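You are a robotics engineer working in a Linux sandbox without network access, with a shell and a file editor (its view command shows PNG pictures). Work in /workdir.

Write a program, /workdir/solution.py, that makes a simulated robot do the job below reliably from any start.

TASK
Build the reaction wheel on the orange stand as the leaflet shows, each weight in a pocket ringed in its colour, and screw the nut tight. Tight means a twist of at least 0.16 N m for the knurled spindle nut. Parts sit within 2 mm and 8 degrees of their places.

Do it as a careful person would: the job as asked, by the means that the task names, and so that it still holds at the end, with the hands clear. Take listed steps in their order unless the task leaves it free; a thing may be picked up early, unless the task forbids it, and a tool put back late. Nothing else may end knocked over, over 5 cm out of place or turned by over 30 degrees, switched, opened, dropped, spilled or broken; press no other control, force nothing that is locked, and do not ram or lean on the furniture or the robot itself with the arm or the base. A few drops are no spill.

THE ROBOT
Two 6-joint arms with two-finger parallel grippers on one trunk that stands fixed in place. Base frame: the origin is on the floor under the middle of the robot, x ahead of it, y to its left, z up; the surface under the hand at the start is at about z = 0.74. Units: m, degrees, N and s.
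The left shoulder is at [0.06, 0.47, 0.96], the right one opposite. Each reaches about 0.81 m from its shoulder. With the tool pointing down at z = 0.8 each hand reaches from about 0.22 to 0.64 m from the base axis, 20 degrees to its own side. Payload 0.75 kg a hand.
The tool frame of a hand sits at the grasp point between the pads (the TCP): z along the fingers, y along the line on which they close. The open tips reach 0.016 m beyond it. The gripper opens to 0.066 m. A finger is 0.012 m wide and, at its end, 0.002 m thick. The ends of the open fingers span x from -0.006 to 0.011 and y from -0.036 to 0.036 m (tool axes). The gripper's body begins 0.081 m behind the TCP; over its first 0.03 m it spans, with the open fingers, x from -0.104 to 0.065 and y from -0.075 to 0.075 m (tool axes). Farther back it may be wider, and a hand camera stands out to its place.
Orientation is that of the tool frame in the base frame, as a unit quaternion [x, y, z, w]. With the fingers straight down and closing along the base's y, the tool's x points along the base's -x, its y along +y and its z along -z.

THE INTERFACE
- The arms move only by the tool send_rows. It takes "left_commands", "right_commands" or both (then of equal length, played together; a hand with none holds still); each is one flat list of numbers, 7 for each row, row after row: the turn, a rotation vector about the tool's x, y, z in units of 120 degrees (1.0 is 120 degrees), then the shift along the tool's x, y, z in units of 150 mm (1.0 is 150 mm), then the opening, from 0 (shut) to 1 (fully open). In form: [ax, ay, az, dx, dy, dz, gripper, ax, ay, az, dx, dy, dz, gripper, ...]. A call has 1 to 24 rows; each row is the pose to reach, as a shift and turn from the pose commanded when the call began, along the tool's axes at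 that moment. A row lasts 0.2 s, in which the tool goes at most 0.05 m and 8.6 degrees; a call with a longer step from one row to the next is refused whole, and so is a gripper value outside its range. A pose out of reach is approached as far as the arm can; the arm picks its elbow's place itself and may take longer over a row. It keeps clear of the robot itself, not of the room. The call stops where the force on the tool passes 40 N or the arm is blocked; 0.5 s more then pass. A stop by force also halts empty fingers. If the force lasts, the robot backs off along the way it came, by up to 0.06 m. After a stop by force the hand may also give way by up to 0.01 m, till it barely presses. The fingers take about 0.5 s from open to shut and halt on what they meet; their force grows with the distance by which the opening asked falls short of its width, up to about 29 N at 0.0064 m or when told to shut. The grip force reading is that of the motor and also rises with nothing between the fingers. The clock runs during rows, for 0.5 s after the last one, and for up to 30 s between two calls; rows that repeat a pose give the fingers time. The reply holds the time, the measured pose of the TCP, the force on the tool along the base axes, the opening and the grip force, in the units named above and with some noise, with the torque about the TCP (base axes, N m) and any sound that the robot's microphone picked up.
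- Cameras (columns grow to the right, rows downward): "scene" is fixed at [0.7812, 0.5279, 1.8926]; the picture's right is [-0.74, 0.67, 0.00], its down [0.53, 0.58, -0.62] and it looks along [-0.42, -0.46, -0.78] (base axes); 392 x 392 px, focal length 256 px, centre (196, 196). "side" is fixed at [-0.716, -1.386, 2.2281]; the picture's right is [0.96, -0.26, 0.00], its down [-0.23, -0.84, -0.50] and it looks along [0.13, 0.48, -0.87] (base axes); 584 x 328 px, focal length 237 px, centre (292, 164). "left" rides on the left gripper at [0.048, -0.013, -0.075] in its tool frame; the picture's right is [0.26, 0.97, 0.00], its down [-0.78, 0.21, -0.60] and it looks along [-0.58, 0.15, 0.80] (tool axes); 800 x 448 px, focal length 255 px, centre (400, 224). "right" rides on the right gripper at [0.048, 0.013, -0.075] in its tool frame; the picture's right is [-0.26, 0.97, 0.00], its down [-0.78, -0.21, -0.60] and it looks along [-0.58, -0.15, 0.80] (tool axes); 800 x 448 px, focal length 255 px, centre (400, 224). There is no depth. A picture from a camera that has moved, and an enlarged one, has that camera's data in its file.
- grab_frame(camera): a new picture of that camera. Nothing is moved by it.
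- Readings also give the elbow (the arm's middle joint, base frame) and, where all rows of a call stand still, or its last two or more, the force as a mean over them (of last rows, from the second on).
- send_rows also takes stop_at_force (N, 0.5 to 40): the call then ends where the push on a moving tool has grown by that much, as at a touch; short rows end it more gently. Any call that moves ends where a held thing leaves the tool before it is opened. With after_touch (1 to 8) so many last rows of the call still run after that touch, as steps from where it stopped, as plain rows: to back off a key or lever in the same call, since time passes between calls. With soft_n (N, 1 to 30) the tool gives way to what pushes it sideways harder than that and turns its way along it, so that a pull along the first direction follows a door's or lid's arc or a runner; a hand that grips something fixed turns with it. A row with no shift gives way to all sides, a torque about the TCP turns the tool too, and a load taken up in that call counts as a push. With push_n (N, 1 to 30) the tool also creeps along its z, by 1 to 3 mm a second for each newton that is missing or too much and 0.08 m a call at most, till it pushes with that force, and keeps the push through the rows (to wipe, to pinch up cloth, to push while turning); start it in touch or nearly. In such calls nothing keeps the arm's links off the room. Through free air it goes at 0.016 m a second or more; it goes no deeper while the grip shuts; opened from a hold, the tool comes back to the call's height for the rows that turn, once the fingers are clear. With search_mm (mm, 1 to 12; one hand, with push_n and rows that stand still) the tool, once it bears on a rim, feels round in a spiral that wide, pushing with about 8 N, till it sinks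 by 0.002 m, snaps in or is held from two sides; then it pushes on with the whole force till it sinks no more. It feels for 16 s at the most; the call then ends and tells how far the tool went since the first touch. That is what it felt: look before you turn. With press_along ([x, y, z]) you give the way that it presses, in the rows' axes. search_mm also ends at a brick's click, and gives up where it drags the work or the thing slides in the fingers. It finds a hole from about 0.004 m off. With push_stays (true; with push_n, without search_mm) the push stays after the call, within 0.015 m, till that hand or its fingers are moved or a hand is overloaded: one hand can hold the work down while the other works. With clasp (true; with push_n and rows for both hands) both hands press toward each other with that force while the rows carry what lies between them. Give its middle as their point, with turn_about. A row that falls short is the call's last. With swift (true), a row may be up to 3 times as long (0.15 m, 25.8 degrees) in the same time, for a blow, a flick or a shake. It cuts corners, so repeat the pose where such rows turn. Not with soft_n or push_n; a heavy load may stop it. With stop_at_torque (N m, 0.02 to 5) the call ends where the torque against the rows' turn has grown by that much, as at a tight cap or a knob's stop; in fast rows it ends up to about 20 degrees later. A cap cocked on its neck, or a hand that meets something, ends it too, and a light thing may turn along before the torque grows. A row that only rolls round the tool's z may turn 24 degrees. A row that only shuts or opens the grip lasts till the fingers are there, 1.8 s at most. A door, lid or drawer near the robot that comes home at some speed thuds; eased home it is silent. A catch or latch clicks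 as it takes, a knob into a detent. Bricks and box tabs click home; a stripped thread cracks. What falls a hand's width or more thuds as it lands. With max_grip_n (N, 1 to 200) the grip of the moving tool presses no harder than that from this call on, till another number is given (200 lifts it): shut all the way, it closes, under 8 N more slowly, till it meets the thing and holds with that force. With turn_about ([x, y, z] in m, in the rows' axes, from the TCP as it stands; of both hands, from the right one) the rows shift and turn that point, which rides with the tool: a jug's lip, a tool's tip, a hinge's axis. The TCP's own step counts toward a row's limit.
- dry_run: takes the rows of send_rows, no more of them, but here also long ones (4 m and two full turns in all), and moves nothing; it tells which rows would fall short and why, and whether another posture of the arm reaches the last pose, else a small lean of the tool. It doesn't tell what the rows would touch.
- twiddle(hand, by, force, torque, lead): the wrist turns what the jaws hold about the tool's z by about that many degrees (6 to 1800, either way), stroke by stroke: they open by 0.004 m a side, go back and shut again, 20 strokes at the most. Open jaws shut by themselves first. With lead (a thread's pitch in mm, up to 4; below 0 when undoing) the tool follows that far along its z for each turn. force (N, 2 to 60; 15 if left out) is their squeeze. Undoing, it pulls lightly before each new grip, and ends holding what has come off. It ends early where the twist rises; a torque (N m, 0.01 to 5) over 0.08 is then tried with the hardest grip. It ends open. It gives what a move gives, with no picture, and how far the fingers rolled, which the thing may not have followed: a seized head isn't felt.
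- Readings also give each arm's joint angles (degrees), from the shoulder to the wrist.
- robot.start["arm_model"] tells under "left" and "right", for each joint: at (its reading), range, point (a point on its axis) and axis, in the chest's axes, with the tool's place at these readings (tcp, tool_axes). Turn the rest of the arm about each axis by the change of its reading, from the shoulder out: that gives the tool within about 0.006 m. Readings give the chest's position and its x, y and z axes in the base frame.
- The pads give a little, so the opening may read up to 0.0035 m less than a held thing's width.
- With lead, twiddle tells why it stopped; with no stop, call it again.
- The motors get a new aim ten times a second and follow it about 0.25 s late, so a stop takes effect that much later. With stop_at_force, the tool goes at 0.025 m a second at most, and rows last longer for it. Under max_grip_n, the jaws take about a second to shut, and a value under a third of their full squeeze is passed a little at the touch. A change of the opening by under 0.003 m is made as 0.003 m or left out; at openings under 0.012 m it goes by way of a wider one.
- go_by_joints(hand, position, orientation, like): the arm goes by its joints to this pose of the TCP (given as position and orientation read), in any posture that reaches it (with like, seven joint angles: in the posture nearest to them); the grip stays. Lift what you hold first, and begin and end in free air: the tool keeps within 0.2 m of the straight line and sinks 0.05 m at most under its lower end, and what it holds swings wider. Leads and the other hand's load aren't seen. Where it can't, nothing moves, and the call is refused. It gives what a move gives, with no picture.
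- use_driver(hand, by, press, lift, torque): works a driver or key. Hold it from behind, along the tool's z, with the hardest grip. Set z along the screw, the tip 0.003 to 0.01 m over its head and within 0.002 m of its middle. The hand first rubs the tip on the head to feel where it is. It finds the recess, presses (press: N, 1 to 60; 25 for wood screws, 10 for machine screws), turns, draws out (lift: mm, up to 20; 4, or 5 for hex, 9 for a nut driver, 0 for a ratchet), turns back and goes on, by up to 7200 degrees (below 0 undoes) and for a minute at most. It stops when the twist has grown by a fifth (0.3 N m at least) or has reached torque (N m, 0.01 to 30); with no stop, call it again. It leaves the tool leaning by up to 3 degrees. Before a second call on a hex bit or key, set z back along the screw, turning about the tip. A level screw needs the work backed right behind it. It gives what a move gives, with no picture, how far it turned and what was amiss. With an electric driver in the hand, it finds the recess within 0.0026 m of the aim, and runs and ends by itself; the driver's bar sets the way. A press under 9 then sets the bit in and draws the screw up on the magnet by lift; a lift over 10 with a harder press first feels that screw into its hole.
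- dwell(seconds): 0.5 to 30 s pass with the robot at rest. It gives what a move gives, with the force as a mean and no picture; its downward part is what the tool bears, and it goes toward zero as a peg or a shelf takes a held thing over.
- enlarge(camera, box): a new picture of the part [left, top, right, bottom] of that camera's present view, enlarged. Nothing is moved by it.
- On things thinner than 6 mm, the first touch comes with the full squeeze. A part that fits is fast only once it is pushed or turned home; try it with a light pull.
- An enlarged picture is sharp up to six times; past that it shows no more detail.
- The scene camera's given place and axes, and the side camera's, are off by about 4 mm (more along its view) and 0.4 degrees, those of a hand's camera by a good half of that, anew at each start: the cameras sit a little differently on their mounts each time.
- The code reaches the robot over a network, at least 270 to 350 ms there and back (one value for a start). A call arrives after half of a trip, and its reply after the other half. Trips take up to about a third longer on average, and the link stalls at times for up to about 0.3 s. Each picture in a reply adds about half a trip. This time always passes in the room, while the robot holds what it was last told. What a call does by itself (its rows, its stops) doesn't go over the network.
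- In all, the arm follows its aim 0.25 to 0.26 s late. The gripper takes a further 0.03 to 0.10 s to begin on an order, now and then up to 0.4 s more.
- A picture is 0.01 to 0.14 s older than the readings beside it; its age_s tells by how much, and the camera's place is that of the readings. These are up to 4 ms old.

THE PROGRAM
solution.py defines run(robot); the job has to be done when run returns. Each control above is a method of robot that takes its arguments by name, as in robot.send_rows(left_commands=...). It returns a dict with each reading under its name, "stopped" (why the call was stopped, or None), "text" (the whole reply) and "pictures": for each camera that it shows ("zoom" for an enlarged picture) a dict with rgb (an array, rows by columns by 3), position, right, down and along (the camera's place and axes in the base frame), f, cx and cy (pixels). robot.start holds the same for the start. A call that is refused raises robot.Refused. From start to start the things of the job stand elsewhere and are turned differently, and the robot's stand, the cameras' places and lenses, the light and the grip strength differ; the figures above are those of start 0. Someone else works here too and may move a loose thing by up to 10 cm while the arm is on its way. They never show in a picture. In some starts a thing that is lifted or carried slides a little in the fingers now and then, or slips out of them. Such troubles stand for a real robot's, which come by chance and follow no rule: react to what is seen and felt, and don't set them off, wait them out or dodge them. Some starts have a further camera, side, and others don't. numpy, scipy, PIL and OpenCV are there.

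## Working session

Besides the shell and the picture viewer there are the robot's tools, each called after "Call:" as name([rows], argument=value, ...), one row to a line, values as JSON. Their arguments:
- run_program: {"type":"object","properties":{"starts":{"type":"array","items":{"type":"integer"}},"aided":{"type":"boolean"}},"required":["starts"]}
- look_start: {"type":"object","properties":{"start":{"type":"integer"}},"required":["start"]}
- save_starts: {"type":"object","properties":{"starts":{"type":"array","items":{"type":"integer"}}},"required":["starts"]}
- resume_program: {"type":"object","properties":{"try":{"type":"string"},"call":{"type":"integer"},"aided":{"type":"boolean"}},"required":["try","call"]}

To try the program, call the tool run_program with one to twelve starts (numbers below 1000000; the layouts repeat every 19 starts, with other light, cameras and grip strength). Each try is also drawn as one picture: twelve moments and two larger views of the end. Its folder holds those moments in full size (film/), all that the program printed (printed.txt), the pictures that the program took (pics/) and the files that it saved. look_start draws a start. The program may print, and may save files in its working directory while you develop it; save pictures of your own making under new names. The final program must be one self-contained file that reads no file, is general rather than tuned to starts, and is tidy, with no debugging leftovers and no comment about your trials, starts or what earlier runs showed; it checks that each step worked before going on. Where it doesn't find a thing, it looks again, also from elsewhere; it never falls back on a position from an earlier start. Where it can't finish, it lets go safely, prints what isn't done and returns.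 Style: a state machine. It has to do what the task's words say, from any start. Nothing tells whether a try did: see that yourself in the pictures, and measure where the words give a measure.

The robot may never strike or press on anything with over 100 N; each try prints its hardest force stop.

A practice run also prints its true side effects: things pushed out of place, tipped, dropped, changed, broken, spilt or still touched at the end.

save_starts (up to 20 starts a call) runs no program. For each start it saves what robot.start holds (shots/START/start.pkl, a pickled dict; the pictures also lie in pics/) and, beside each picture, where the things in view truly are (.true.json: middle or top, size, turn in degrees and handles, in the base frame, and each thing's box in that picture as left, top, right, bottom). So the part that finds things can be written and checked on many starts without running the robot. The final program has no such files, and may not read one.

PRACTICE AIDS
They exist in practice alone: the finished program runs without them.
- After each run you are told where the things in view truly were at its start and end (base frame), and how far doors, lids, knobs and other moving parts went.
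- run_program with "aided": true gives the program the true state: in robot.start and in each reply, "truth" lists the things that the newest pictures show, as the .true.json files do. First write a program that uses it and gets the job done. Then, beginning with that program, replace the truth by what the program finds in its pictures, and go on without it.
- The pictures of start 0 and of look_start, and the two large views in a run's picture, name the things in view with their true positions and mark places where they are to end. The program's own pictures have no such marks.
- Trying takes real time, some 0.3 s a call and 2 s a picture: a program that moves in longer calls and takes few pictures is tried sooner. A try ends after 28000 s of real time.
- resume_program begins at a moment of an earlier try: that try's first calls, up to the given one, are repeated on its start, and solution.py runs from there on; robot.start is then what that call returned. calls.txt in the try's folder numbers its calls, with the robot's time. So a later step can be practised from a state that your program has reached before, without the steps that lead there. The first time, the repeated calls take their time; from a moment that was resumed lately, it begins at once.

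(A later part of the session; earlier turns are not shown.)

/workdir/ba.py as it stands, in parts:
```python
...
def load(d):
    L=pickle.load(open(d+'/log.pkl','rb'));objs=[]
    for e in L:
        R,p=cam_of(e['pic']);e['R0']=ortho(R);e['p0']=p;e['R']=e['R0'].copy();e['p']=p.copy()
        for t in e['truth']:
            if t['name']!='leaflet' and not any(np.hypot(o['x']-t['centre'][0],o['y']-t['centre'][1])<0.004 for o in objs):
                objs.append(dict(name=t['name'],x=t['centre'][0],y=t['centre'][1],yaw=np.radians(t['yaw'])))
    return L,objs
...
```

```bash
cd /workdir; cat ef.py; cat ba.py; cat tmp/cal.py; cat lm.py
```

```text
import numpy as np, cv2, pickle
from scipy.spatial.transform import Rotation as Rot
from scipy.optimize import least_squares
def cam_of(pic):
    return np.array([pic['right'],pic['down'],pic['along']]).T, np.array(pic['position'])
def ortho(R):
    u,_,vt=np.linalg.svd(R); return u@vt
def project(pic,Pc):
    return np.stack([pic['cx']+pic['f']*Pc[...,0]/Pc[...,2],pic['cy']+pic['f']*Pc[...,1]/Pc[...,2]],-1)
def samp(img,uv):
    sh=uv.shape[:-1]
    m=(uv.reshape(-1,uv.shape[-2],2)-0.5).astype(np.float32)
    return cv2.remap(img,m[...,0],m[...,1],cv2.INTER_LINEAR,borderMode=cv2.BORDER_REPLICATE).reshape(*sh,-1)
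def blobs(mask,minA=6):
    n,l,st,ce=cv2.connectedComponentsWithStats(mask.astype('u1'))
    return [(ce[k]+0.5,st[k],l==k) for k in range(1,n) if st[k,4]>=minA]
import numpy as np, cv2, pickle, sys
from ef import *
from scipy.optimize import minimize
np.set_printoptions(precision=4,suppress=True,linewidth=170)
def Rz(a): return np.array([[np.cos(a),-np.sin(a),0],[np.sin(a),np.cos(a),0],[0,0,1]])
G=dict(px=0.05,py=0.06,pz=0.008,sx=0.044,sy=0.054,sz=0.010,sr=0.0027,canr=0.021,canz=0.038,flr=0.013,flz=0.043,tipr=0.003,tipz=0.095,
       pitch=0.037,ro=0.0105,ri=0.0075,wz=0.012,wr=0.0493,hubr=0.012,hubz=0.023,
       wtr=0.007,wtz=0.02,nr=0.015,nz=0.015,nb=0.004,spr=0.013,spz=0.01,spb=0.0065,dr=0.039,dz=0.002,dhr=0.012,dhz=0.013,dbr=0.0045,dpr=0.026,dho=0.003)
LUM=np.array([1,1,1])/3;RG=np.array([1,-1,0.]);GB=np.array([-.3,1,-1.]);BG=np.array([0,-1,1.])
def circ(c,r,z,t): return np.stack([c[0]+r*np.cos(t),c[1]+r*np.sin(t),z+0*t],-1)
def feats(kind,cam):
    """list of (fn(G)->points, tangent, outward, w)"""
    F=[]
    def C(cf,rk,zf,n,w,side=0):
        t=(np.arange(n)+.5)*2*np.pi/n
        out=np.stack([np.cos(t),np.sin(t),0*t],-1)
        P=circ(cf(G),G[rk],zf(G),t)
        facing=((cam-P)*out).sum(1)/np.linalg.norm(cam-P,axis=1)
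        k=np.ones(n,bool) if side==0 else facing*side>0.03
        t=t[k];out=out[k]
        if len(t):F.append((lambda g:circ(cf(g),g[rk],zf(g),t),np.stack([-np.sin(t),np.cos(t),0*t],-1),out,w,rk))
    def S(rk,z0,z1,n,w):
        d=np.hypot(*cam[:2]); 
        if d<1.5*G[rk]:return
        a=np.arctan2(cam[1],cam[0]);b=np.arccos(G[rk]/d)
        for t in (a+b,a-b):
            tt=np.full(n,t);z=np.linspace(z0,z1,n)
            F.append((lambda g,tt=tt,z=z:circ((0,0),g[rk],z,tt),np.tile([0,0,1.],(n,1)),np.stack([np.cos(tt),np.sin(tt),0*tt],-1),w,rk))
    O=lambda g:(0,0)
    if kind=='stand':
        for o in ([1,0],[-1,0],[0,1],[0,-1]):
            o=np.array(o+[0.]);t=np.array([-o[1],o[0],0]);s=np.linspace(-.9,.9,24)
            near=(cam@o)>abs(o@[G['px'],G['py'],0])
            if near: continue
            F.append((lambda g,o=o,t=t,s=s:(o+s[:,None]*t)*[g['px'],g['py'],0]+[0,0,g['pz']],np.tile(t,(24,1)),np.tile(o,(24,1)),RG,'plate'))
        for o in ([1,0],[-1,0],[0,1],[0,-1]):
            o=np.array(o+[0.]);t=np.array([-o[1],o[0],0]);s=np.linspace(-.9,.9,24)
            if (cam@o)>abs(o@[G['px'],G['py'],0])+0.01:
                F.append((lambda g,o=o,t=t,s=s:(o+s[:,None]*t)*[g['px'],g['py'],0]+[0,0,g.get('pb',0)],np.tile(t,(24,1)),np.tile(o,(24,1)),RG,'platelow'))
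        for a in (1,-1):
            for b in (1,-1):
                C(lambda g,a=a,b=b:(a*g['sx'],b*g['sy']),'sr',lambda g:g['sz'],10,-RG,-1)
        C(O,'canr',lambda g:g['canz'],30,-RG,-1)
        S('canr',0.024,0.034,4,-RG)
        C(O,'flr',lambda g:g['flz'],30,LUM,-1)
    elif 'wheel' in kind:
        for k in range(8):
            cf=lambda g,k=k:(g['pitch']*np.cos(k*np.pi/4),g['pitch']*np.sin(k*np.pi/4))
            C(cf,'ro',lambda g:g['wz'],16,np.array([1,0,0]));C(cf,'ri',lambda g:g['wz'],16,np.array([-1,0,0]))
        C(O,'wr',lambda g:g['wz'],60,-LUM,-1);C(O,'wr',lambda g:0,60,-LUM,1)
    elif 'weight' in kind:
        w=RG
        C(O,'wtr',lambda g:g['wtz']-0.0003,14,w,-1)
        if 'steel' not in kind:
            S('wtr',0.004,0.016,3,w);C(O,'wtr',lambda g:0.0003,14,w,1)
    elif 'nut' in kind:
        C(O,'nr',lambda g:g['nz'],24,np.array([0,0,-1]),-1);S('nr',0.003,0.012,3,np.array([0,0,-1]));C(O,'nr',lambda g:0,24,np.array([0,0,-1]),1)
        C(O,'nb',lambda g:g['nz'],12,np.array([0,-1,0]))
    elif 'spacer' in kind:
        C(O,'spr',lambda g:g['spz']-0.0003,24,BG,-1);S('spr',0.003,0.007,2,BG);C(O,'spr',lambda g:0.0003,24,BG,1)
    elif 'disc' in kind:
        C(O,'dr',lambda g:g['dz'],50,RG,-1);C(O,'dr',lambda g:0,50,RG,1)
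        C(O,'dbr',lambda g:g['dhz'],12,-LUM)
    return F
def search(img,uv,n,w,rng,ok):
    s=np.arange(-rng-1,rng+1.01,0.5)
    t=np.stack([-n[:,1],n[:,0]],-1)
    pr=sum(samp(img,uv[:,None]+s[None,:,None]*n[:,None]+k*t[:,None])@w for k in (-.7,0,.7))/3
    g=pr[:,:-2]-pr[:,2:]; s=s[1:-1]
    k=np.argmax(g[:,1:-1]*np.exp(-.5*(s[1:-1]/rng)**2),1)+1; i=np.arange(len(k))
    a,b,c=g[i,k-1],g[i,k],g[i,k+1]
    off=s[k]+0.5*np.clip(0.5*(a-c)/np.minimum(a-2*b+c,-1e-6),-1,1)
    good=(b>6)&(b>=a)&(b>=c)&(samp(ok,uv[:,None])[:,0,0]>0.99)
    return uv+off[:,None]*n,good
def okmask(pic):
    im=cv2.GaussianBlur(pic['rgb'],(0,0),1.5).astype(float)
    dark=(im.max(2)<48)
    n,l=cv2.connectedComponents(dark.astype('u1'))
    ids=set(l[-1,:])|set(l[250:,0])|set(l[250:,-1]);ids.discard(0)
    m=np.isin(l,list(ids)); m[:135]=False
    m=cv2.dilate(m.astype('u1'),np.ones((7,7)))
    ok=(1-m).astype('f');ok[:3]=0;ok[-3:]=0;ok[:,:3]=0;ok[:,-3:]=0
    return ok
def measure(e,objs,rng):
    pic=e['pic'];R,p=e['R'],e['p'];img=pic['rgb'].astype('f');M=[]
    if 'ok' not in e:e['ok']=okmask(pic)
    for oi,o in enumerate(objs):
        Ro=Rz(o['yaw']);c=np.array([o['x'],o['y'],0.74])
        pc=(c-p)@R
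        if pc[2]<0.04 or np.linalg.norm(pc)>0.42: continue
        for fn,T,out,w,nm in feats(o['name'],Ro.T@(p-c)):
            P=fn(G)@Ro.T+c;f=lambda X:project(pic,(X-p)@R)
            uv=f(P);t=f(P+1e-4*T@Ro.T)-uv;n=np.stack([t[:,1],-t[:,0]],-1);n/=np.linalg.norm(n,axis=1)[:,None]+1e-12
            n*=np.sign(((f(P+1e-4*out@Ro.T)-uv)*n).sum(1))[:,None]
            m,good=search(img,uv,n,w,rng,e['ok'])
            good&=((P-p)@R)[:,2]>0.02
            if good.any():M.append((oi,fn,good,m[good],n[good],nm))
    return M
def resid(e,M,objs,g,R,p):
    r=[]
    for oi,fn,good,m,n,nm in M:
        o=objs[oi];P=fn(g)[good]@Rz(o['yaw']).T+[o['x'],o['y'],0.74]
        r.append(((project(e['pic'],(P-p)@R)-m)*n).sum(1))
    return np.concatenate(r) if r else np.zeros(0)
def fitcam(e,objs,rngs):
    for rng in rngs:
        M=measure(e,objs,rng)
        if not M: return 0,9
        P=np.concatenate([fn(G)[good]@Rz(objs[oi]['yaw']).T+[objs[oi]['x'],objs[oi]['y'],0.74] for oi,fn,good,m,n,nm in M])
        m=np.concatenate([x[3] for x in M]);n=np.concatenate([x[4] for x in M])
        f=lambda x:np.r_[((project(e['pic'],(P-e['p']-x[3:])@(Rot.from_rotvec(x[:3]).as_matrix()@e['R']))-m)*n).sum(1),x[:3]/0.05,x[3:]/0.01]
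        s=least_squares(f,np.zeros(6),loss='cauchy',f_scale=max(0.3,rng/5),x_scale=[1,1,1,.2,.2,.2],max_nfev=25)
        e['R']=Rot.from_rotvec(s.x[:3]).as_matrix()@e['R'];e['p']=e['p']+s.x[3:]
    return (abs(s.fun[:-6])<0.6).sum(),np.median(abs(s.fun[:-6]))
def draw(e,objs,sc=2):
    pic=e['pic'];im=cv2.resize(pic['rgb'],None,fx=sc,fy=sc,interpolation=cv2.INTER_CUBIC)
    for o in objs:
        Ro=Rz(o['yaw']);c=np.array([o['x'],o['y'],0.74])
        if ((c-e['p'])@e['R'])[2]<0.04:continue
        for fn,*_ in feats(o['name'],Ro.T@(e['p']-c)):
            for u,v in project(pic,(fn(G)@Ro.T+c-e['p'])@e['R'])*sc:
                if 0<=u<im.shape[1] and 0<=v<im.shape[0]: im[int(v):int(v)+2,int(u):int(u)+2]=(255,255,0)
    return im
def load(d):
    L=pickle.load(open(d+'/log.pkl','rb'));objs=[]
    for e in L:
        R,p=cam_of(e['pic']);e['R0']=ortho(R);e['p0']=p;e['R']=e['R0'].copy();e['p']=p.copy()
        for t in e['truth']:
            if t['name']!='leaflet' and not any(np.hypot(o['x']-t['centre'][0],o['y']-t['centre'][1])<0.004 for o in objs):
                objs.append(dict(name=t['name'],x=t['centre'][0],y=t['centre'][1],yaw=np.radians(t['yaw'])))
    return L,objs
def coarse(e,objs):
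    pic=e['pic'];im=cv2.GaussianBlur(pic['rgb'],(0,0),1).astype('f')
    teal=np.clip(((im[...,1]-im[...,0])/(im[...,1]+5)-0.12)/0.12,0,1)*np.clip(((im[...,2]+5)/(im[...,1]+5)-0.7)/0.1,0,1)*np.clip((1.3-(im[...,2]+5)/(im[...,1]+5))/0.1,0,1)*np.clip((im[...,1]-35)/15,0,1)
    if 'ok' not in e:e['ok']=okmask(pic)
    sc=((1-2*teal)*e['ok']).astype('f')
    Pin=[];Pout=[];t=np.arange(12)*np.pi/6
    for o in objs:
        r,z={'stand':(0.046,0.008),'pocke':(0.044,0.008),'clamp':(0.034,0.002),'knurl':(0.011,0.012),'space':(0.010,0.008)}.get(o['name'][:5],(0.003,0.019))
        Pin.append(circ((o['x'],o['y']),r,0.74+z,t))
        Pout.append(circ((o['x'],o['y']),(r+0.018) if o['name']!='stand' else 0.08,0.74+z/2,t))
    P=np.concatenate(Pin+Pout);w=np.r_[np.ones(len(P)//2),-np.ones(len(P)//2)]
    k=(((P-e['p'])@e['R'])[:,2]>0.04)&(np.linalg.norm(P-e['p'],axis=1)<0.4);P=P[k];w=w[k]
    def cost(x,img):
        uv=project(pic,(P-e['p']-x[3:]*0.1)@(Rot.from_rotvec(x[:3]).as_matrix()@e['R']))
        return -(samp(img,uv[None])[0,:,0]*w).sum()+(x[:3]**2).sum()/0.1**2+(x[3:]**2).sum()/0.06**2
    b=cv2.GaussianBlur(sc,(0,0),2.5);g=np.radians(np.arange(-7.5,7.6,1.5))
    x=min((np.array([a,bb,c,0,0,0]) for a in g for bb in g for c in g),key=lambda x:cost(x,b))
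    x=minimize(cost,x,args=(cv2.GaussianBlur(sc,(0,0),1.5),),method='Nelder-Mead',options=dict(initial_simplex=x+np.vstack([np.zeros(6),np.eye(6)*0.02]),maxfev=800)).x
    e['R']=Rot.from_rotvec(x[:3]).as_matrix()@e['R'];e['p']=e['p']+x[3:]*0.1
CAL={(0, 'left'): [-0.011896, -0.003187, -0.004897, 0.050447, -0.00673, -0.028923, 0.003468, 0.000819, -0.001273, -0.00333, -0.003859, -0.00456, -0.001916, -0.0005, -0.00048, -0.000878, 0.001501, -0.002476], (0, 'right'): [0.007225, 0.005809, -0.016543, -0.040103, -0.006897, -0.00437, -0.002512, 0.00217, 0.000838, -0.002293, -0.000314, 0.001039, 0.004662, -0.000664, -0.00068, 0.001509, -0.003514, 0.002787], (0, 'objs'): [('spacer ring', 0.39999, 0.20694, -1.6232), ('pocketed reaction wheel', 0.55509, 0.369, -1.0585), ('brass rim weight', 0.3711, -0.06284, -1.501), ('steel rim weight', 0.36898, 0.05505, -1.9722), ('aluminium rim weight', 0.32711, -0.11311, -1.0996), ('steel rim weight', 0.55198, -0.109, -1.2915), ('brass rim weight', 0.38172, -0.00502, -0.9599), ('steel rim weight', 0.39708, -0.14503, -1.85), ('aluminium rim weight', 0.57301, 0.04506, -1.9548), ('steel rim weight', 0.49688, -0.06091, -1.4835), ('clamp disc', 0.58912, -0.02521, -1.4661), ('knurled spindle nut', 0.51292, 0.22908, -0.9948), ('stand', 0.49203, 0.10995, -0.0002)], (3, 'left'): [-0.005802, 0.010174, 0.011142, 0.013278, 0.007564, -0.066872, 0.002765, -0.007925, -0.000683, 0.005955, 0.000286, 0.006812, 0.002725, 0.001385, 0.000563, 0.000889, -0.00354, -0.000724], (3, 'right'): [0.012261, -0.010496, 0.01689, -0.012767, -0.026485, 0.087225, 0.004845, -0.012969, 0.001314, 0.009654, 0.000238, 0.009719, 0.010028, -0.000986, -0.000133, -0.00247, -0.015303, 0.010769], (3, 'objs'): [('spacer ring', 0.40016, 0.15891, -1.6406), ('pocketed reaction wheel', 0.55695, 0.34103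, -1.1898), ('brass rim weight', 0.6021, -0.0059, -1.8151), ('steel rim weight', 0.34298, 0.09204, -2.0071), ('aluminium rim weight', 0.37775, -0.11411, -0.925), ('steel rim weight', 0.55803, 0.01611, -1.309), ('brass rim weight', 0.31924, -0.04996, -1.1519), ('steel rim weight', 0.41505, -0.12488, -1.8326), ('aluminium rim weight', 0.4519, -0.03191, -1.0821), ('steel rim weight', 0.37603, 0.01795, -1.9199), ('clamp disc', 0.62099, -0.09222, -1.4661), ('knurled spindle nut', 0.60683, 0.18995, -1.5184), ('stand', 0.49216, 0.11021, 0.0005)], (5, 'left'): [0.015444, -0.000128, -0.003235, -0.040021, -0.001305, -0.022936, -0.000536, -0.001614, 0.001533, -0.002497, 0.000369, -0.003013, 0.001944, -0.003913, -0.002376, -0.002371, 0.001264, 0.001135], (5, 'right'): [0.006357, 0.003884, 0.012092, -0.006683, -0.018304, -0.008992, -0.002395, -0.014554, 0.000737, 0.008192, -0.00317, 0.003545, 0.006396, 0.000678, 0.000519, -0.000763, -0.006303, -0.004345], (5, 'objs'): [('spacer ring', 0.40226, 0.20421, -1.9897), ('pocketed reaction wheel', 0.43288, 0.33726, -0.955), ('brass rim weight', 0.53888, -0.06699, -2.0944), ('steel rim weight', 0.55087, -0.01298, -1.693), ('aluminium rim weight', 0.44475, -0.16884, -2.0595), ('steel rim weight', 0.39103, 0.02189, -1.885), ('brass rim weight', 0.32905, -0.02307, -1.4312), ('steel rim weight', 0.38223, -0.15011, -1.2043), ('aluminium rim weight', 0.59113, 0.11191, -1.6755), ('steel rim weight', 0.50416, -0.10298, -1.0647), ('clamp disc', 0.62099, 0.01583, -1.5708), ('knurled spindle nut', 0.56774, 0.28388, -1.6232), ('stand', 0.49195, 0.11018, 0.0005)]}
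import pickle,sys,cv2,numpy as np
from PIL import Image
# usage: lm.py log.pkl out cols scale idx...
L=pickle.load(open(sys.argv[1],'rb'));cols=int(sys.argv[3]);sc=float(sys.argv[4]);ids=[int(i) for i in sys.argv[5:]] or range(len(L))
ims=[]
for i in ids:
    im=cv2.resize(L[i]['pic']['rgb'],None,fx=sc,fy=sc,interpolation=cv2.INTER_AREA);cv2.putText(im,f"{i} {L[i]['tag']}",(4,14),0,0.5,(255,255,0),1);ims.append(im)
h=max(i.shape[0] for i in ims);w=max(i.shape[1] for i in ims)
out=np.zeros((h*((len(ims)+cols-1)//cols),w*cols,3),'u1')
for k,i in enumerate(ims):out[h*(k//cols):h*(k//cols)+i.shape[0],w*(k%cols):w*(k%cols)+i.shape[1]]=i
Image.fromarray(out).save(sys.argv[2])
```

```bash
cd /workdir; cat src/x_exp.py; echo ------; cat src/x1.py; echo ------; cat src/x2.py; echo -----; cat src/x3.py; echo; echo -----; cat src/x5.py; echo ----; cat src/x6.py; echo ----; cat src/x7.py; echo; cat fit0.py
```

```text
import pickle
np.set_printoptions(precision=2,suppress=True,linewidth=170)
LOG=[]
class XArm:
    def __init__(s,robot,side,x):
        s.r=robot;s.side=side;s.x=np.array(x);s.last=robot.start;s.cmd=s.read();s.g=1.0
    def read(s):
        return pose(s.last[s.side+'_position'],Rotation.from_quat(s.last[s.side+'_orientation']).as_matrix())
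    def true(s,T=None):
        T=s.read() if T is None else T
        return pose(SHOULDER[s.side])@step(s.x[6:12])@forward(inverse(shifted(T,-SHOULDER[s.side]))+s.x[:6])[0]
    def toread(s,T):
        return shifted(forward(inverse(inv(step(s.x[6:12]))@shifted(T,-SHOULDER[s.side]))-s.x[:6])[0],SHOULDER[s.side])
    def rows(s,T,g=None,stp=0.03,hold=0,**kw):
        g=s.g if g is None else g
        while True:
            d=step_between(s.cmd,T);n=max(1,math.ceil(norm(d[3:])/stp),math.ceil(norm(d[:3])/(8*DEG)));m=min(n,24-hold)
            rows=[]
            for i in list(range(1,m+1))+[m]*hold: rows+=list(d[:3]*i/n/(120*DEG))+list(d[3:]*i/n/0.15)+[g]
            s.last=s.r.send_rows(**{s.side+'_commands':[float(v) for v in rows]},**kw)
            s.cmd=s.cmd@step(d*m/n);s.g=g
            if s.last['stopped']:print('STOP',s.last['stopped'])
            if m==n or s.last['stopped']:return s.last
    def go(s,T,**k):return s.rows(s.toread(T),**k)
    def settle(s,T,n=4,tol=0.0004):
        for i in range(n):
            e=step_between(s.read(),s.toread(T))
            if norm(e[3:])<tol and norm(e[:3])<0.4*DEG:break
            s.rows(s.cmd@step(e*0.8),hold=1)
    def say(s,tag,T=None):
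        t=s.true();k=s.side
        print(tag,'t%.0f'%s.last['time'],'pos',(t[:3,3]-[0,0,TABLE])/MM,'' if T is None else ('err',(t[:3,3]-T[:3,3])/MM,turn_of(t[:3,:3]@T[:3,:3].T)/DEG),'cmd-read',(s.cmd[:3,3]-s.read()[:3,3])/MM,'F',s.last[k+'_ft_force'],'Tq',s.last[k+'_wrist_torque'],'gap',s.last[k+'_finger_gap'],s.last[k+'_grip_force'],[l for l in s.last['text'].split('\n') if 'sound' in l or 'hear' in l])
    def snap(s,tag,box=None):
        r=s.r.grab_frame(camera=s.side) if box is None else s.r.enlarge(camera=s.side,box=box)
        pic=r['pictures'][s.side if box is None else 'zoom']
        LOG.append(dict(tag=tag,side=s.side,pic=pic,read={k:v for k,v in s.last.items() if k.startswith(s.side)},truth=r.get('truth'),true=s.true()))
        return r.get('truth')
def truth(robot,name):
    r=robot.grab_frame(camera='scene')
    return [(t['centre'],t['yaw'],t['tilt'],t['foot_top_z']) for t in r.get('truth',[]) if name in t['name']]
------
def run(robot):
    L=XArm(robot,'left',CAL[0,'left']);R=XArm(robot,'right',CAL[0,'right'])
    O={}
    for o in CAL[0,'objs']:O.setdefault(o[0],[]).append(o[1:])
    S=np.array([*O['stand'][0][:2],TABLE])
    R.rows(pose([0.3,-0.35,0.95],FINGERS_DOWN))
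    def tool(p,z,lean=0,roll=0,Rm=None):
        Rm=aimed('left',p,lean,roll) if Rm is None else Rm
        return pose(np.array([p[0],p[1],TABLE+z])-Rm@[0.003,0,0.016],Rm)
    def pick(tag,p,z,width,box,Rm=None):
        g=min(1,(width+0.016)/0.066)
        L.go(tool(p,0.13,Rm=Rm),g=g);L.go(tool(p,z+0.025,Rm=Rm),hold=1);L.settle(tool(p,z+0.025,Rm=Rm));L.snap(tag+' over')
        T=tool(p,z,Rm=Rm);L.rows(shifted(L.cmd,[0,0,-0.023]),stp=0.008,hold=1);L.settle(T);L.say(tag+' down',T);L.snap(tag+' at')
        L.rows(L.cmd,g=0,hold=4);L.say(tag+' shut',T);L.snap(tag+' shut')
        L.go(tool(p,0.06,Rm=Rm),stp=0.015);L.go(tool(p,0.14,Rm=Rm),hold=1);L.say(tag+' up');L.snap(tag+' up');L.snap(tag+' upz',box)
    def put(tag,z,zseat,width,Rm=None,box=None):
        L.go(tool(S,0.135,Rm=Rm));T=tool(S,z+0.101,Rm=Rm);L.go(T,stp=0.01,hold=1);L.settle(T);L.say(tag+' hover',T);L.snap(tag+' hover');L.snap(tag+' hoverz',box)
        zz=0.101
        while zz>zseat-0.003:
            d=min(0.006,zz-zseat+0.0031);zz-=d
            L.rows(shifted(L.cmd,[0,0,-d]),stp=0.003,hold=1);L.say(tag+' in %.0f'%(zz/MM),tool(S,z+zz,Rm=Rm))
        L.snap(tag+' seated')
        L.rows(L.cmd,g=(width+0.012)/0.066,hold=3);L.say(tag+' open')
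        L.go(tool(S,0.14,Rm=Rm),stp=0.015,hold=1);L.snap(tag+' after');print(truth(robot,tag))
    pick('spacer',O['spacer ring'][0],0.003,0.026,[300,90,500,202])
    put('spacer',0.003,0.042,0.026,box=[300,90,500,202])
    w=O['pocketed reaction wheel'][0]
    Rm=aimed('left',w,0,0)
    pick('wheel',w,0.014,0.026,[200,50,600,274],Rm)
    put('wheel',0.014,0.052,0.026,turn(Z*wrap(-math.pi/2-w[2],math.pi))@Rm,box=[200,50,600,274])
    print(robot.dry_run(left_commands=[0,0,0,0,0,0,1]))
    pickle.dump(LOG,open('log.pkl','wb'))
------
def run(robot):
    L=XArm(robot,'left',np.zeros(18));R=XArm(robot,'right',np.zeros(18))
    R.rows(pose([0.3,-0.35,0.95],FINGERS_DOWN))
    S=np.array([0.46,0.14,0.88]);T=pose(S,aimed('left',S,10*DEG))
    L.rows(shifted(T,[0,0,0.05]));L.rows(T,hold=1)
    q0=inverse(shifted(T,-SHOULDER['left']));out=[]
    def at(dq,hold=0):
        L.rows(shifted(forward(q0+dq)[0],SHOULDER['left']),hold=hold)
        out.append(np.r_[dq,inverse(shifted(L.read(),-SHOULDER['left']))-q0,np.radians(np.delete(L.last['left_joint angles'],2)),L.last['left_ft_force']])
    amp=np.array([0.5,1.6,1.0,1.0,1.0,1.0])*DEG
    s=np.r_[np.linspace(0,1,15),np.linspace(1,-1,41),np.linspace(-1,1,41)]
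    for v in s:at(amp*v)
    for v in np.r_[np.linspace(1,-1,9),np.linspace(-1,1,9),np.linspace(1,-1,9)]:at(amp*v*1.5)
    for k in range(4):at(-amp*1.5,hold=5)
    np.save('st.npy',np.array(out))
-----
def run(robot):
    r=robot.go_by_joints(hand='left',position=[0.45,0.15,0.92],orientation=Rotation.from_matrix(aimed('left',[0.45,0.15])).as_quat().tolist())
    print(r['text']);robot.start.update(r)
    L=XArm(robot,'left',CAL[0,'left']);L.cmd=pose([0.45,0.15,0.92],aimed('left',[0.45,0.15]));L.say('sync')
    O={}
    for o in CAL[0,'objs']:O.setdefault(o[0],[]).append(o[1:])
    S=np.array([*O['stand'][0][:2],TABLE])
    def P(p,z):return np.array([p[0],p[1],TABLE+z])
    def tool(p,Rm,grip):return pose(p-Rm@grip,Rm)
    def lateral(T,n=6,tol=0.0003):
        for i in range(n):
            t=L.true();e=T[:3,3]-t[:3,3]-np.cross(turn_of(t[:3,:3]@T[:3,:3].T),T[:3,:3]@[0,0,0.025])
            if norm(e[:2])<tol:break
            L.rows(shifted(L.cmd,[e[0]*0.8,e[1]*0.8,0]))
        print('  lateral',i,e/MM)
    def pick(tag,p,h,depth,width,box,lean):
        Rm=aimed('left',p,lean);g=min(1,(width+0.012)/0.066)
        grip=np.array([0.003,0,0.016-depth/2]);c=P(p,h-depth/2+0.004*math.sin(lean))
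        L.go(tool(P(p,0.13),Rm,grip),g=g);L.go(tool(c+[0,0,0.025],Rm,grip),hold=1);L.settle(tool(c+[0,0,0.025],Rm,grip),2);L.snap(tag+' over')
        T=tool(c,Rm,grip);L.rows(shifted(L.cmd,[0,0,-0.023]),stp=0.008,hold=1);L.settle(T,3);lateral(T);L.say(tag+' down',T)
        L.rows(L.cmd,g=0,hold=4);L.say(tag+' shut',T)
        t=L.true();foot=apply(inv(t),P(p,0));foot[1]=0;print('foot in hand',foot/MM)
        L.go(tool(P(p,0.06),Rm,grip),stp=0.015);L.go(tool(P(p,0.125),Rm,grip),hold=1);L.say(tag+' up');L.snap(tag+' upz',box)
        return foot
    def put(tag,foot,p,zin,zseat,width,lean,box,off=(0,0),release=True):
        Rm=aimed('left',p,lean);p=np.array(p[:2])+off
        L.go(tool(P(p,0.11),Rm,foot));T=tool(P(p,zin+0.008),Rm,foot);L.go(T,stp=0.01,hold=1)
        def say(t):
            c=L.true();print(t,'foot',(apply(c,foot)-P(p,0))/MM,'rot',turn_of(c[:3,:3]@Rm.T)/DEG,'cmd-read',(L.cmd[:3,3]-L.read()[:3,3])/MM,'F',L.last['left_ft_force'],L.last['left_finger_gap'])
        say(tag+' hover');lateral(T)
        for k in range(4):
            e=apply(L.true(),foot)-P(p,zin+0.002)
            if e[2]<0.001:break
            L.rows(shifted(L.cmd,[-e[0]*.8,-e[1]*.8,-min(e[2],0.003)]));say(' near')
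        lateral(T);say(' ready');L.snap(tag+' ready');L.snap(tag+' readyz',box)
        for k in range(12):
            L.rows(shifted(L.cmd,[0,0,-0.002]));say(' in')
            if (L.read()[2,3]-L.cmd[2,3])>0.009:break
        L.snap(tag+' seatedz',box)
        if release:
            L.rows(L.cmd,g=(width+0.008)/0.066,hold=3);L.say(tag+' open')
            L.go(tool(P(p,0.12),Rm,foot),stp=0.015,hold=1);print([(t['name'][:5],t['centre'],t['tilt'],t['foot_top_z']) for t in L.snap(tag+' after') if t['centre'][2]>0.77])
    def pocket(k):a=(-86+45*k)*DEG;return S[:2]+0.037*np.array([math.cos(a),math.sin(a)])
    B=[330,135,470,213]
    foot=pick('steel',O['steel rim weight'][0],0.02,0.009,0.014,B,15*DEG)
    put('steel',foot,pocket(1),0.066,0.057,0.014,15*DEG,B)
    foot=pick('brass',O['brass rim weight'][1],0.02,0.009,0.014,B,15*DEG)
    put('brass',foot,pocket(4),0.066,0.057,0.014,15*DEG,B,(0.0007,0.0007))
    foot=pick('alu',O['aluminium rim weight'][0],0.02,0.009,0.014,B,25*DEG)
    put('alu',foot,pocket(6),0.066,0.057,0.014,25*DEG,B,(0.0008,-0.0008))
    pickle.dump(LOG,open('log.pkl','wb'))

-----
def run(robot):
    L=Arm(robot,'left',CAL[0,'left']);R=Arm(robot,'right',CAL[0,'right']);L.opening=0
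    L.command=L.joints+np.array([0,-1.6,-0.2,0,-0.3,0])*DEG
    S=np.array([0.49203,0.10995]);Rm=aimed('left',S);foot=np.array([3.34,0,19.23])*MM
    L.move(tool(P(S,0.135),Rm,foot));L.move(tool(P(S,0.115),Rm,foot),0.005);L.lag=L.command-L.joints
    for bias,sweep in (((0,0),0),((0.7,0),0),((0,-1),0),((-1,1),0),((1,-1),0),((-2,2),0),((1,-1),1),((1.5,1.5),1),((-2,-1.5),1),((0,0),0)):
        tg=S+np.array(bias)*MM;print('TRIAL',bias,sweep)
        L.move(tool(P(tg,0.125),Rm,foot));L.move(tool(P(tg,0.105),Rm,foot),0.005);say(L,'hover',Rm,foot,S)
        L.lag=L.command-L.joints;level=apply(L.pose,foot)[2];n=0
        for k in range(18):
            z=apply(L.pose,foot)[2]
            if z-TABLE<0.090:break
            level=max(level-0.002,z-0.005);n+=level<z-0.0045
            servo(L,Rm,foot,tg,level,gain=0.6*(k>0),sweep=sweep*(n>2)*0.001*(n-1));say(L,' %d'%k,Rm,foot,S)
        if z-TABLE<0.090:tg=apply(L.pose,foot)[:2]
        if k and bias==(0,0) and sweep==0 and getattr(L,'did',0):break
        L.did=1
        L.move(tool(P(tg,0.125),Rm,foot),0.006)
    for k in range(8):
        z=apply(L.pose,foot)[2];level=max(level-0.003,z-0.005);servo(L,Rm,foot,tg,level,gain=0.2);say(L,' dn',Rm,foot,S)
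    L.snap('end',[280,110,520,244])
    L.play([L.command]*3,0.55);L.move(tool(P(S,0.13),Rm,foot),0.01);print(L.snap('after'))
    pickle.dump(LOG,open('log.pkl','wb'))
----
def force(A):return A.reading[A.side+'_ft_force'][2]
def lower(A,Rm,foot,tg,z,S):
    level=apply(A.pose,foot)[2];fs=[]
    for k in range(15):
        here=apply(A.pose,foot)
        if here[2]<z+0.001:break
        level=max(level-0.0025,here[2]-0.006);servo(A,Rm,foot,tg,level,gain=0.5);say(A,' low',Rm,foot,S);fs.append(force(A))
        if fs[-1]>4:break
    return level,np.median(fs)
def run(robot):
    L=Arm(robot,'left',CAL[0,'left'])
    L.command=L.joints+np.array([0,-1.6,-0.2,0,-0.3,0])*DEG
    S=np.array([0.49203,0.10995]);N=np.array([0.51292,0.22908]);Rm=aimed('left',N);foot=np.array([0,0,18.])*MM
    L.move(tool(P(N,0.13),Rm,foot),opening=0.65);L.move(tool(P(N,0.012),Rm,foot),0.01)
    L.lag[1]=(L.command-L.joints)[1];lower(L,Rm,foot,N,TABLE+0.001,N);L.play([L.command]*3,0)
    foot=apply(inv(L.pose),P(N,0));foot[1]=0;print(foot/MM)
    L.move(tool(P(N,0.13),Rm,foot),0.015);L.snap('up',[280,110,520,244])
    Rm=aimed('left',S);L.move(tool(P(S,0.125),Rm,foot));L.move(tool(P(S,0.108),Rm,foot),0.005);L.lag[1]=(L.command-L.joints)[1]
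    level,f0=lower(L,Rm,foot,S,TABLE+0.096,S);L.snap('ready');L.snap('readyz',[280,110,520,244])
    for k in range(8):
        level+=np.clip((force(L)-f0-4)*0.0006,-0.002,0.002)
        servo(L,Rm,foot,S,level,gain=0,sweep=0.001*max(0,k-1)*0.6);say(L,' seek',Rm,foot,S)
    L.snap('onz',[280,110,520,244]);print([t for t in L.snap('on') if 'nut' in t['name']])
    for k in range(3):
        L.reading=robot.twiddle(hand='left',by=720 if k<2 else 1800,force=15,torque=0.25,lead=1.25);print(L.reading['text'].split('\n')[:3],[l for l in L.reading['text'].split('\n')[3:] if not l.startswith(('right','left_','chest'))]);say(L,'tw',Rm,foot,S)
        print([t for t in L.snap('tw') if 'nut' in t['name']]);L.snap('twz',[280,110,520,244])
    pickle.dump(LOG,open('log.pkl','wb'))
----
def run(robot):
    L=Arm(robot,'left',CAL[0,'left']);L.opening=0
    L.command=L.joints+np.array([0,0.3,0.0,0,-0.3,0])*DEG
    S=np.array([0.49203,0.10995]);Rm=aimed('left',S);foot=np.array([0,0,18.])*MM
    roll=np.eye(6)[5]
    def show(tag):
        print(tag,'roll %.1f'%(L.joints[5]/DEG),'lag',(L.command-L.joints)/DEG,'foot',(apply(L.pose,foot)-P(S,0))/MM,L.reading['left_wrist_torque'],L.reading['left_ft_force'],L.reading['left_finger_gap'],L.reading['left_grip_force'],[l for l in L.reading['text'].split('\n') if not l.startswith(('right','left','chest','time'))])
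    def spin(a,n,**k):L.play([L.command+roll*a*DEG*i/n for i in range(1,n+1)],**k)
    def nut():print([(t['yaw'],t['foot_top_z']) for t in L.snap('n') if 'nut' in t['name']])
    show('start');spin(90,6);show('first');nut()
    for k in range(7):
        L.play([L.command]*2,0.6);show(' open');spin(-180,9);show(' back')
        L.play([L.command]*6,0,max_grip_n=10);show(' shut')
        if k<5:spin(180,10);show('stroke')
        else:
            for i in range(18):
                spin(10,1);show('  s')
                if abs(L.reading['left_wrist_torque'][2])>0.12:break
            else:continue
            nut()
            for i in range(14):spin(2,1);show('  t')
            nut()
            L.play([L.command]*6,0,max_grip_n=20);show(' harder')
            for i in range(14):
                spin(2,1);show('  t')
                if abs(L.reading['left_wrist_torque'][2])>0.5:break
            nut();L.play([L.command]*2,0.6);show(' open');nut();break
        nut()

# fit the nonlinear model to the offline camera poses of starts 0,3,5 (for experiments only)
import pickle,sys
exec(open('src/a_core.py').read())
from scipy.optimize import least_squares
np.set_printoptions(precision=3,suppress=True,linewidth=170)
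D,G=pickle.load(open('tmp/ba3.pkl','rb'))
MOUNT={s:pose([0.0477,-g*0.0129,-0.0748],Rotation.from_euler('ZX',[90-g*14.87,-36.65],degrees=True).as_matrix()) for s,g in (('left',1),('right',-1))}
out={}
for s in D:
  for side in ('left','right'):
    E=[e for e in D[s][0] if e['side']==side and e['q'][0]>40]
    Tr=[pose(e['read'][side+'_position'],Rotation.from_quat(e['read'][side+'_orientation']).as_matrix()) for e in E]
    Q=[inverse(shifted(T,-SHOULDER[side])) for T in Tr]
    pri=np.r_[[.02,.015,.015,.04,.03,.05],[.007]*3,[.002]*3,[.004]*3,[.003]*3]
    def f(x):
        r=[step_between(pose(e['p'],e['R']),pose(SHOULDER[side])@step(x[6:12])@forward(q+x[:6])[0]@MOUNT[side]@step(x[12:18]))/np.r_[[.001]*3,[.0003]*3] for e,q in zip(E,Q)]
        return np.r_[np.concatenate(r),x/pri]
    r=least_squares(f,np.zeros(18),loss='soft_l1',x_scale=pri);x=r.x
    print(s,side,len(E),x[:9]/DEG,x[9:12]/MM,x[12:15]/DEG,x[15:]/MM,np.median(abs(r.fun[:-18].reshape(-1,6)),0))
    out[s,side]=x.round(6).tolist()
  out[s,'objs']=[(o['name'],round(float(o['x']),5),round(float(o['y']),5),round(float(o['yaw']),4)) for o in D[s][1]]
open('tmp/cal.py','w').write('CAL='+repr(out)+'\n')
print(out[0,'objs'])
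```

View /workdir/start0/pics/000_scene.png

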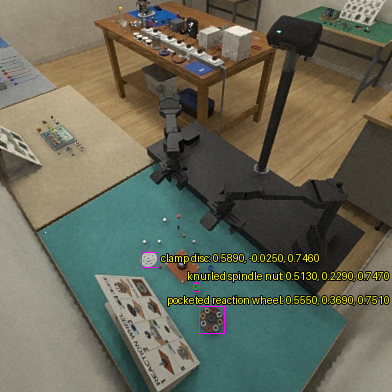

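View /workdir/start0/pics/000_left.png

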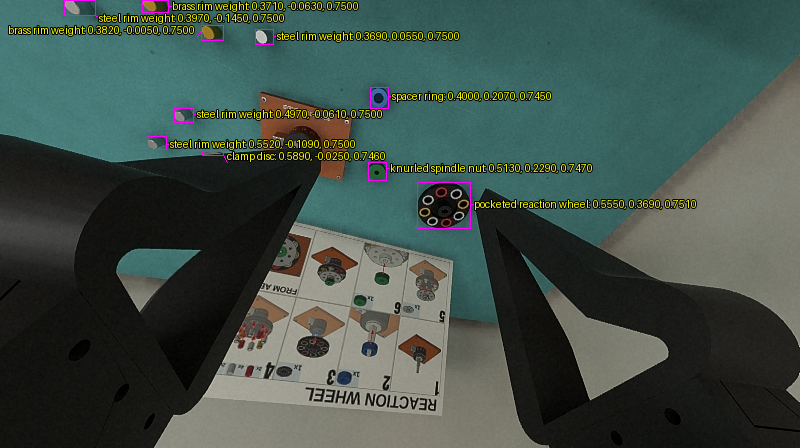

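```bash
cd /workdir; python3 - <<'E'
import pickle
for r in ['005_start0','007_start0','008_start0','010_start0','011_start0','014_start0']:
    L=pickle.load(open(f'runs/{r}/log.pkl','rb'))
    print(r,[(i,e.get('tag'),e['side'][0]) for i,e in enumerate(L)] if r!='005_start0' else len(L))
E
python3 lm.py runs/008_start0/log.pkl tmp/m.png 3 0.6
```

```text
005_start0 47
007_start0 [(0, 'finger', 'l'), (1, 'fingerz', 'l'), (2, 'finger', 'l'), (3, 'finger', 'l'), (4, 'fingerz', 'l'), (5, 'finger', 'l'), (6, 'finger', 'l'), (7, 'finger', 'r'), (8, 'fingerz', 'r'), (9, 'finger', 'r'), (10, 'finger', 'r'), (11, 'fingerz', 'r'), (12, 'finger', 'r'), (13, 'finger', 'r'), (14, 'stand', 'l'), (15, 'standz', 'l'), (16, 'stand', 'l'), (17, 'standz', 'l'), (18, 'stand', 'l'), (19, 'standz', 'l'), (20, 'stand', 'l'), (21, 'standz', 'l'), (22, 'stand', 'l'), (23, 'standz', 'l'), (24, 'wheel', 'l'), (25, 'wheelz', 'l'), (26, 'wheel', 'l'), (27, 'wheelz', 'l'), (28, 'wheel', 'l'), (29, 'wheelz', 'l'), (30, 'spacer', 'l'), (31, 'spacerz', 'l'), (32, 'spacer', 'l'), (33, 'spacerz', 'l'), (34, 'nut', 'l'), (35, 'nutz', 'l'), (36, 'nut', 'l'), (37, 'nutz', 'l'), (38, 'disc', 'r'), (39, 'discz', 'r')]
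008_start0 [(0, 'spacer over', 'l'), (1, 'spacer at', 'l'), (2, 'spacer shut', 'l'), (3, 'spacer up', 'l'), (4, 'spacer upz', 'l'), (5, 'spacer hover', 'l'), (6, 'spacer hoverz', 'l'), (7, 'spacer seated', 'l'), (8, 'spacer after', 'l'), (9, 'wheel over', 'l'), (10, 'wheel at', 'l'), (11, 'wheel shut', 'l'), (12, 'wheel up', 'l'), (13, 'wheel upz', 'l'), (14, 'wheel hover', 'l'), (15, 'wheel hoverz', 'l'), (16, 'wheel seated', 'l'), (17, 'wheel after', 'l')]
010_start0 [(0, 'steel over', 'l'), (1, 'steel upz', 'l'), (2, 'steel ready', 'l'), (3, 'steel readyz', 'l'), (4, 'steel seatedz', 'l'), (5, 'steel after', 'l'), (6, 'brass over', 'l'), (7, 'brass upz', 'l'), (8, 'brass ready', 'l'), (9, 'brass readyz', 'l'), (10, 'brass seatedz', 'l'), (11, 'brass after', 'l'), (12, 'alu over', 'l'), (13, 'alu upz', 'l'), (14, 'alu ready', 'l'), (15, 'alu readyz', 'l'), (16, 'alu seatedz', 'l'), (17, 'alu after', 'l')]
011_start0 [(0, 'disc over', 'r'), (1, 'disc upz', 'r'), (2, 'disc ready', 'r'), (3, 'disc readyz', 'r'), (4, 'disc seatedz', 'r'), (5, 'disc after', 'r'), (6, 'x', 'r'), (7, 'disc over', 'l'), (8, 'disc upz', 'l'), (9, 'disc ready', 'l'), (10, 'disc readyz', 'l'), (11, 'disc seatedz', 'l'), (12, 'disc after', 'l'), (13, 'nut over', 'l'), (14, 'nut upz', 'l'), (15, 'nut ready', 'l'), (16, 'nut readyz', 'l'), (17, 'nut seatedz', 'l')]
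014_start0 [(0, 'up', 'l'), (1, 'ready', 'l'), (2, 'readyz', 'l'), (3, 'onz', 'l'), (4, 'on', 'l'), (5, 'tw', 'l'), (6, 'twz', 'l'), (7, 'tw', 'l'), (8, 'twz', 'l'), (9, 'tw', 'l'), (10, 'twz', 'l')]
```

View /workdir/tmp/m.png

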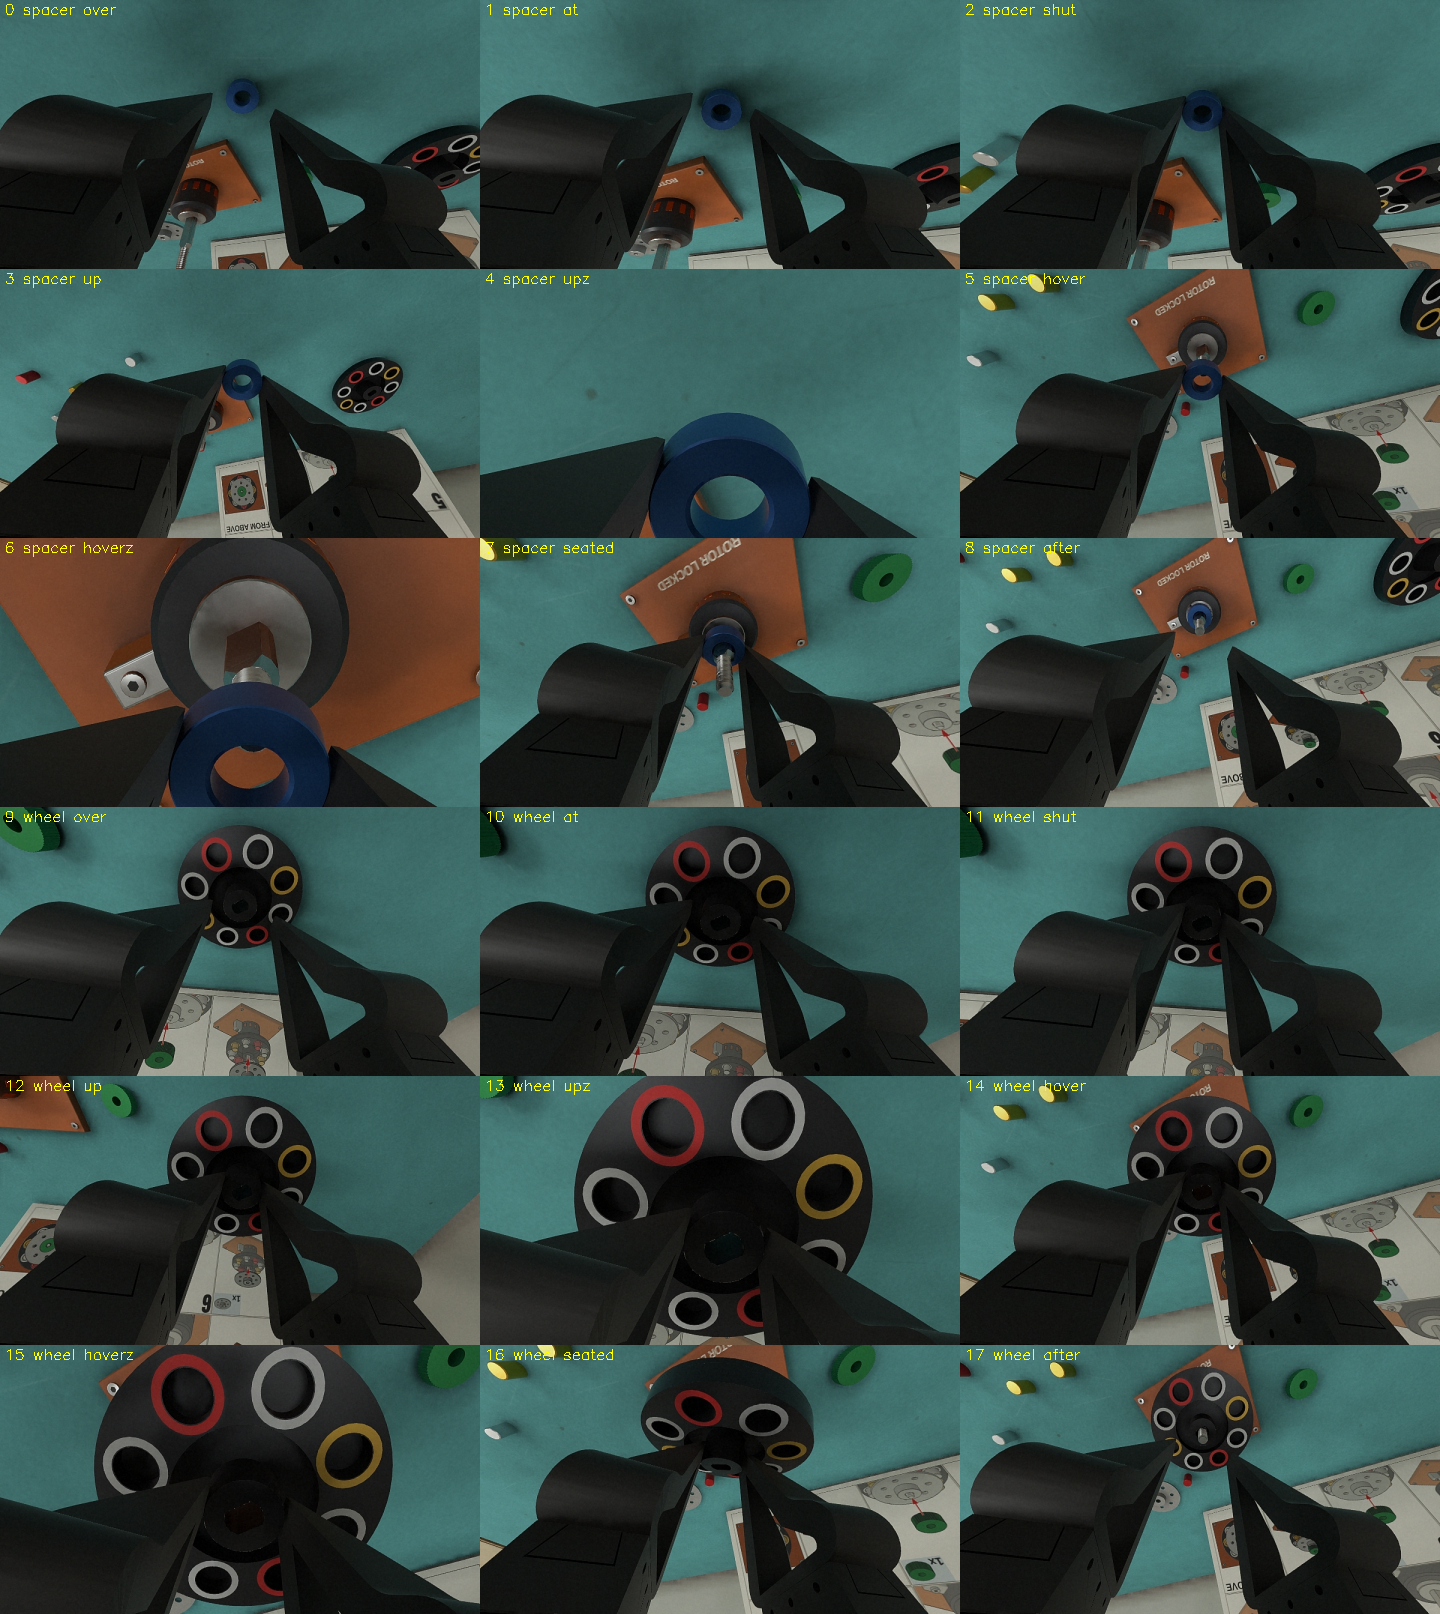

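```bash
cd /workdir; python3 lm.py runs/010_start0/log.pkl tmp/m.png 3 0.6 0 1 2 3 4 5 6 7 9 12 13 17; python3 lm.py runs/011_start0/log.pkl tmp/m_a.png 3 0.6 0 1 7 8 9 10 12 13 14 15 16 17
```

```text
(no output)
```

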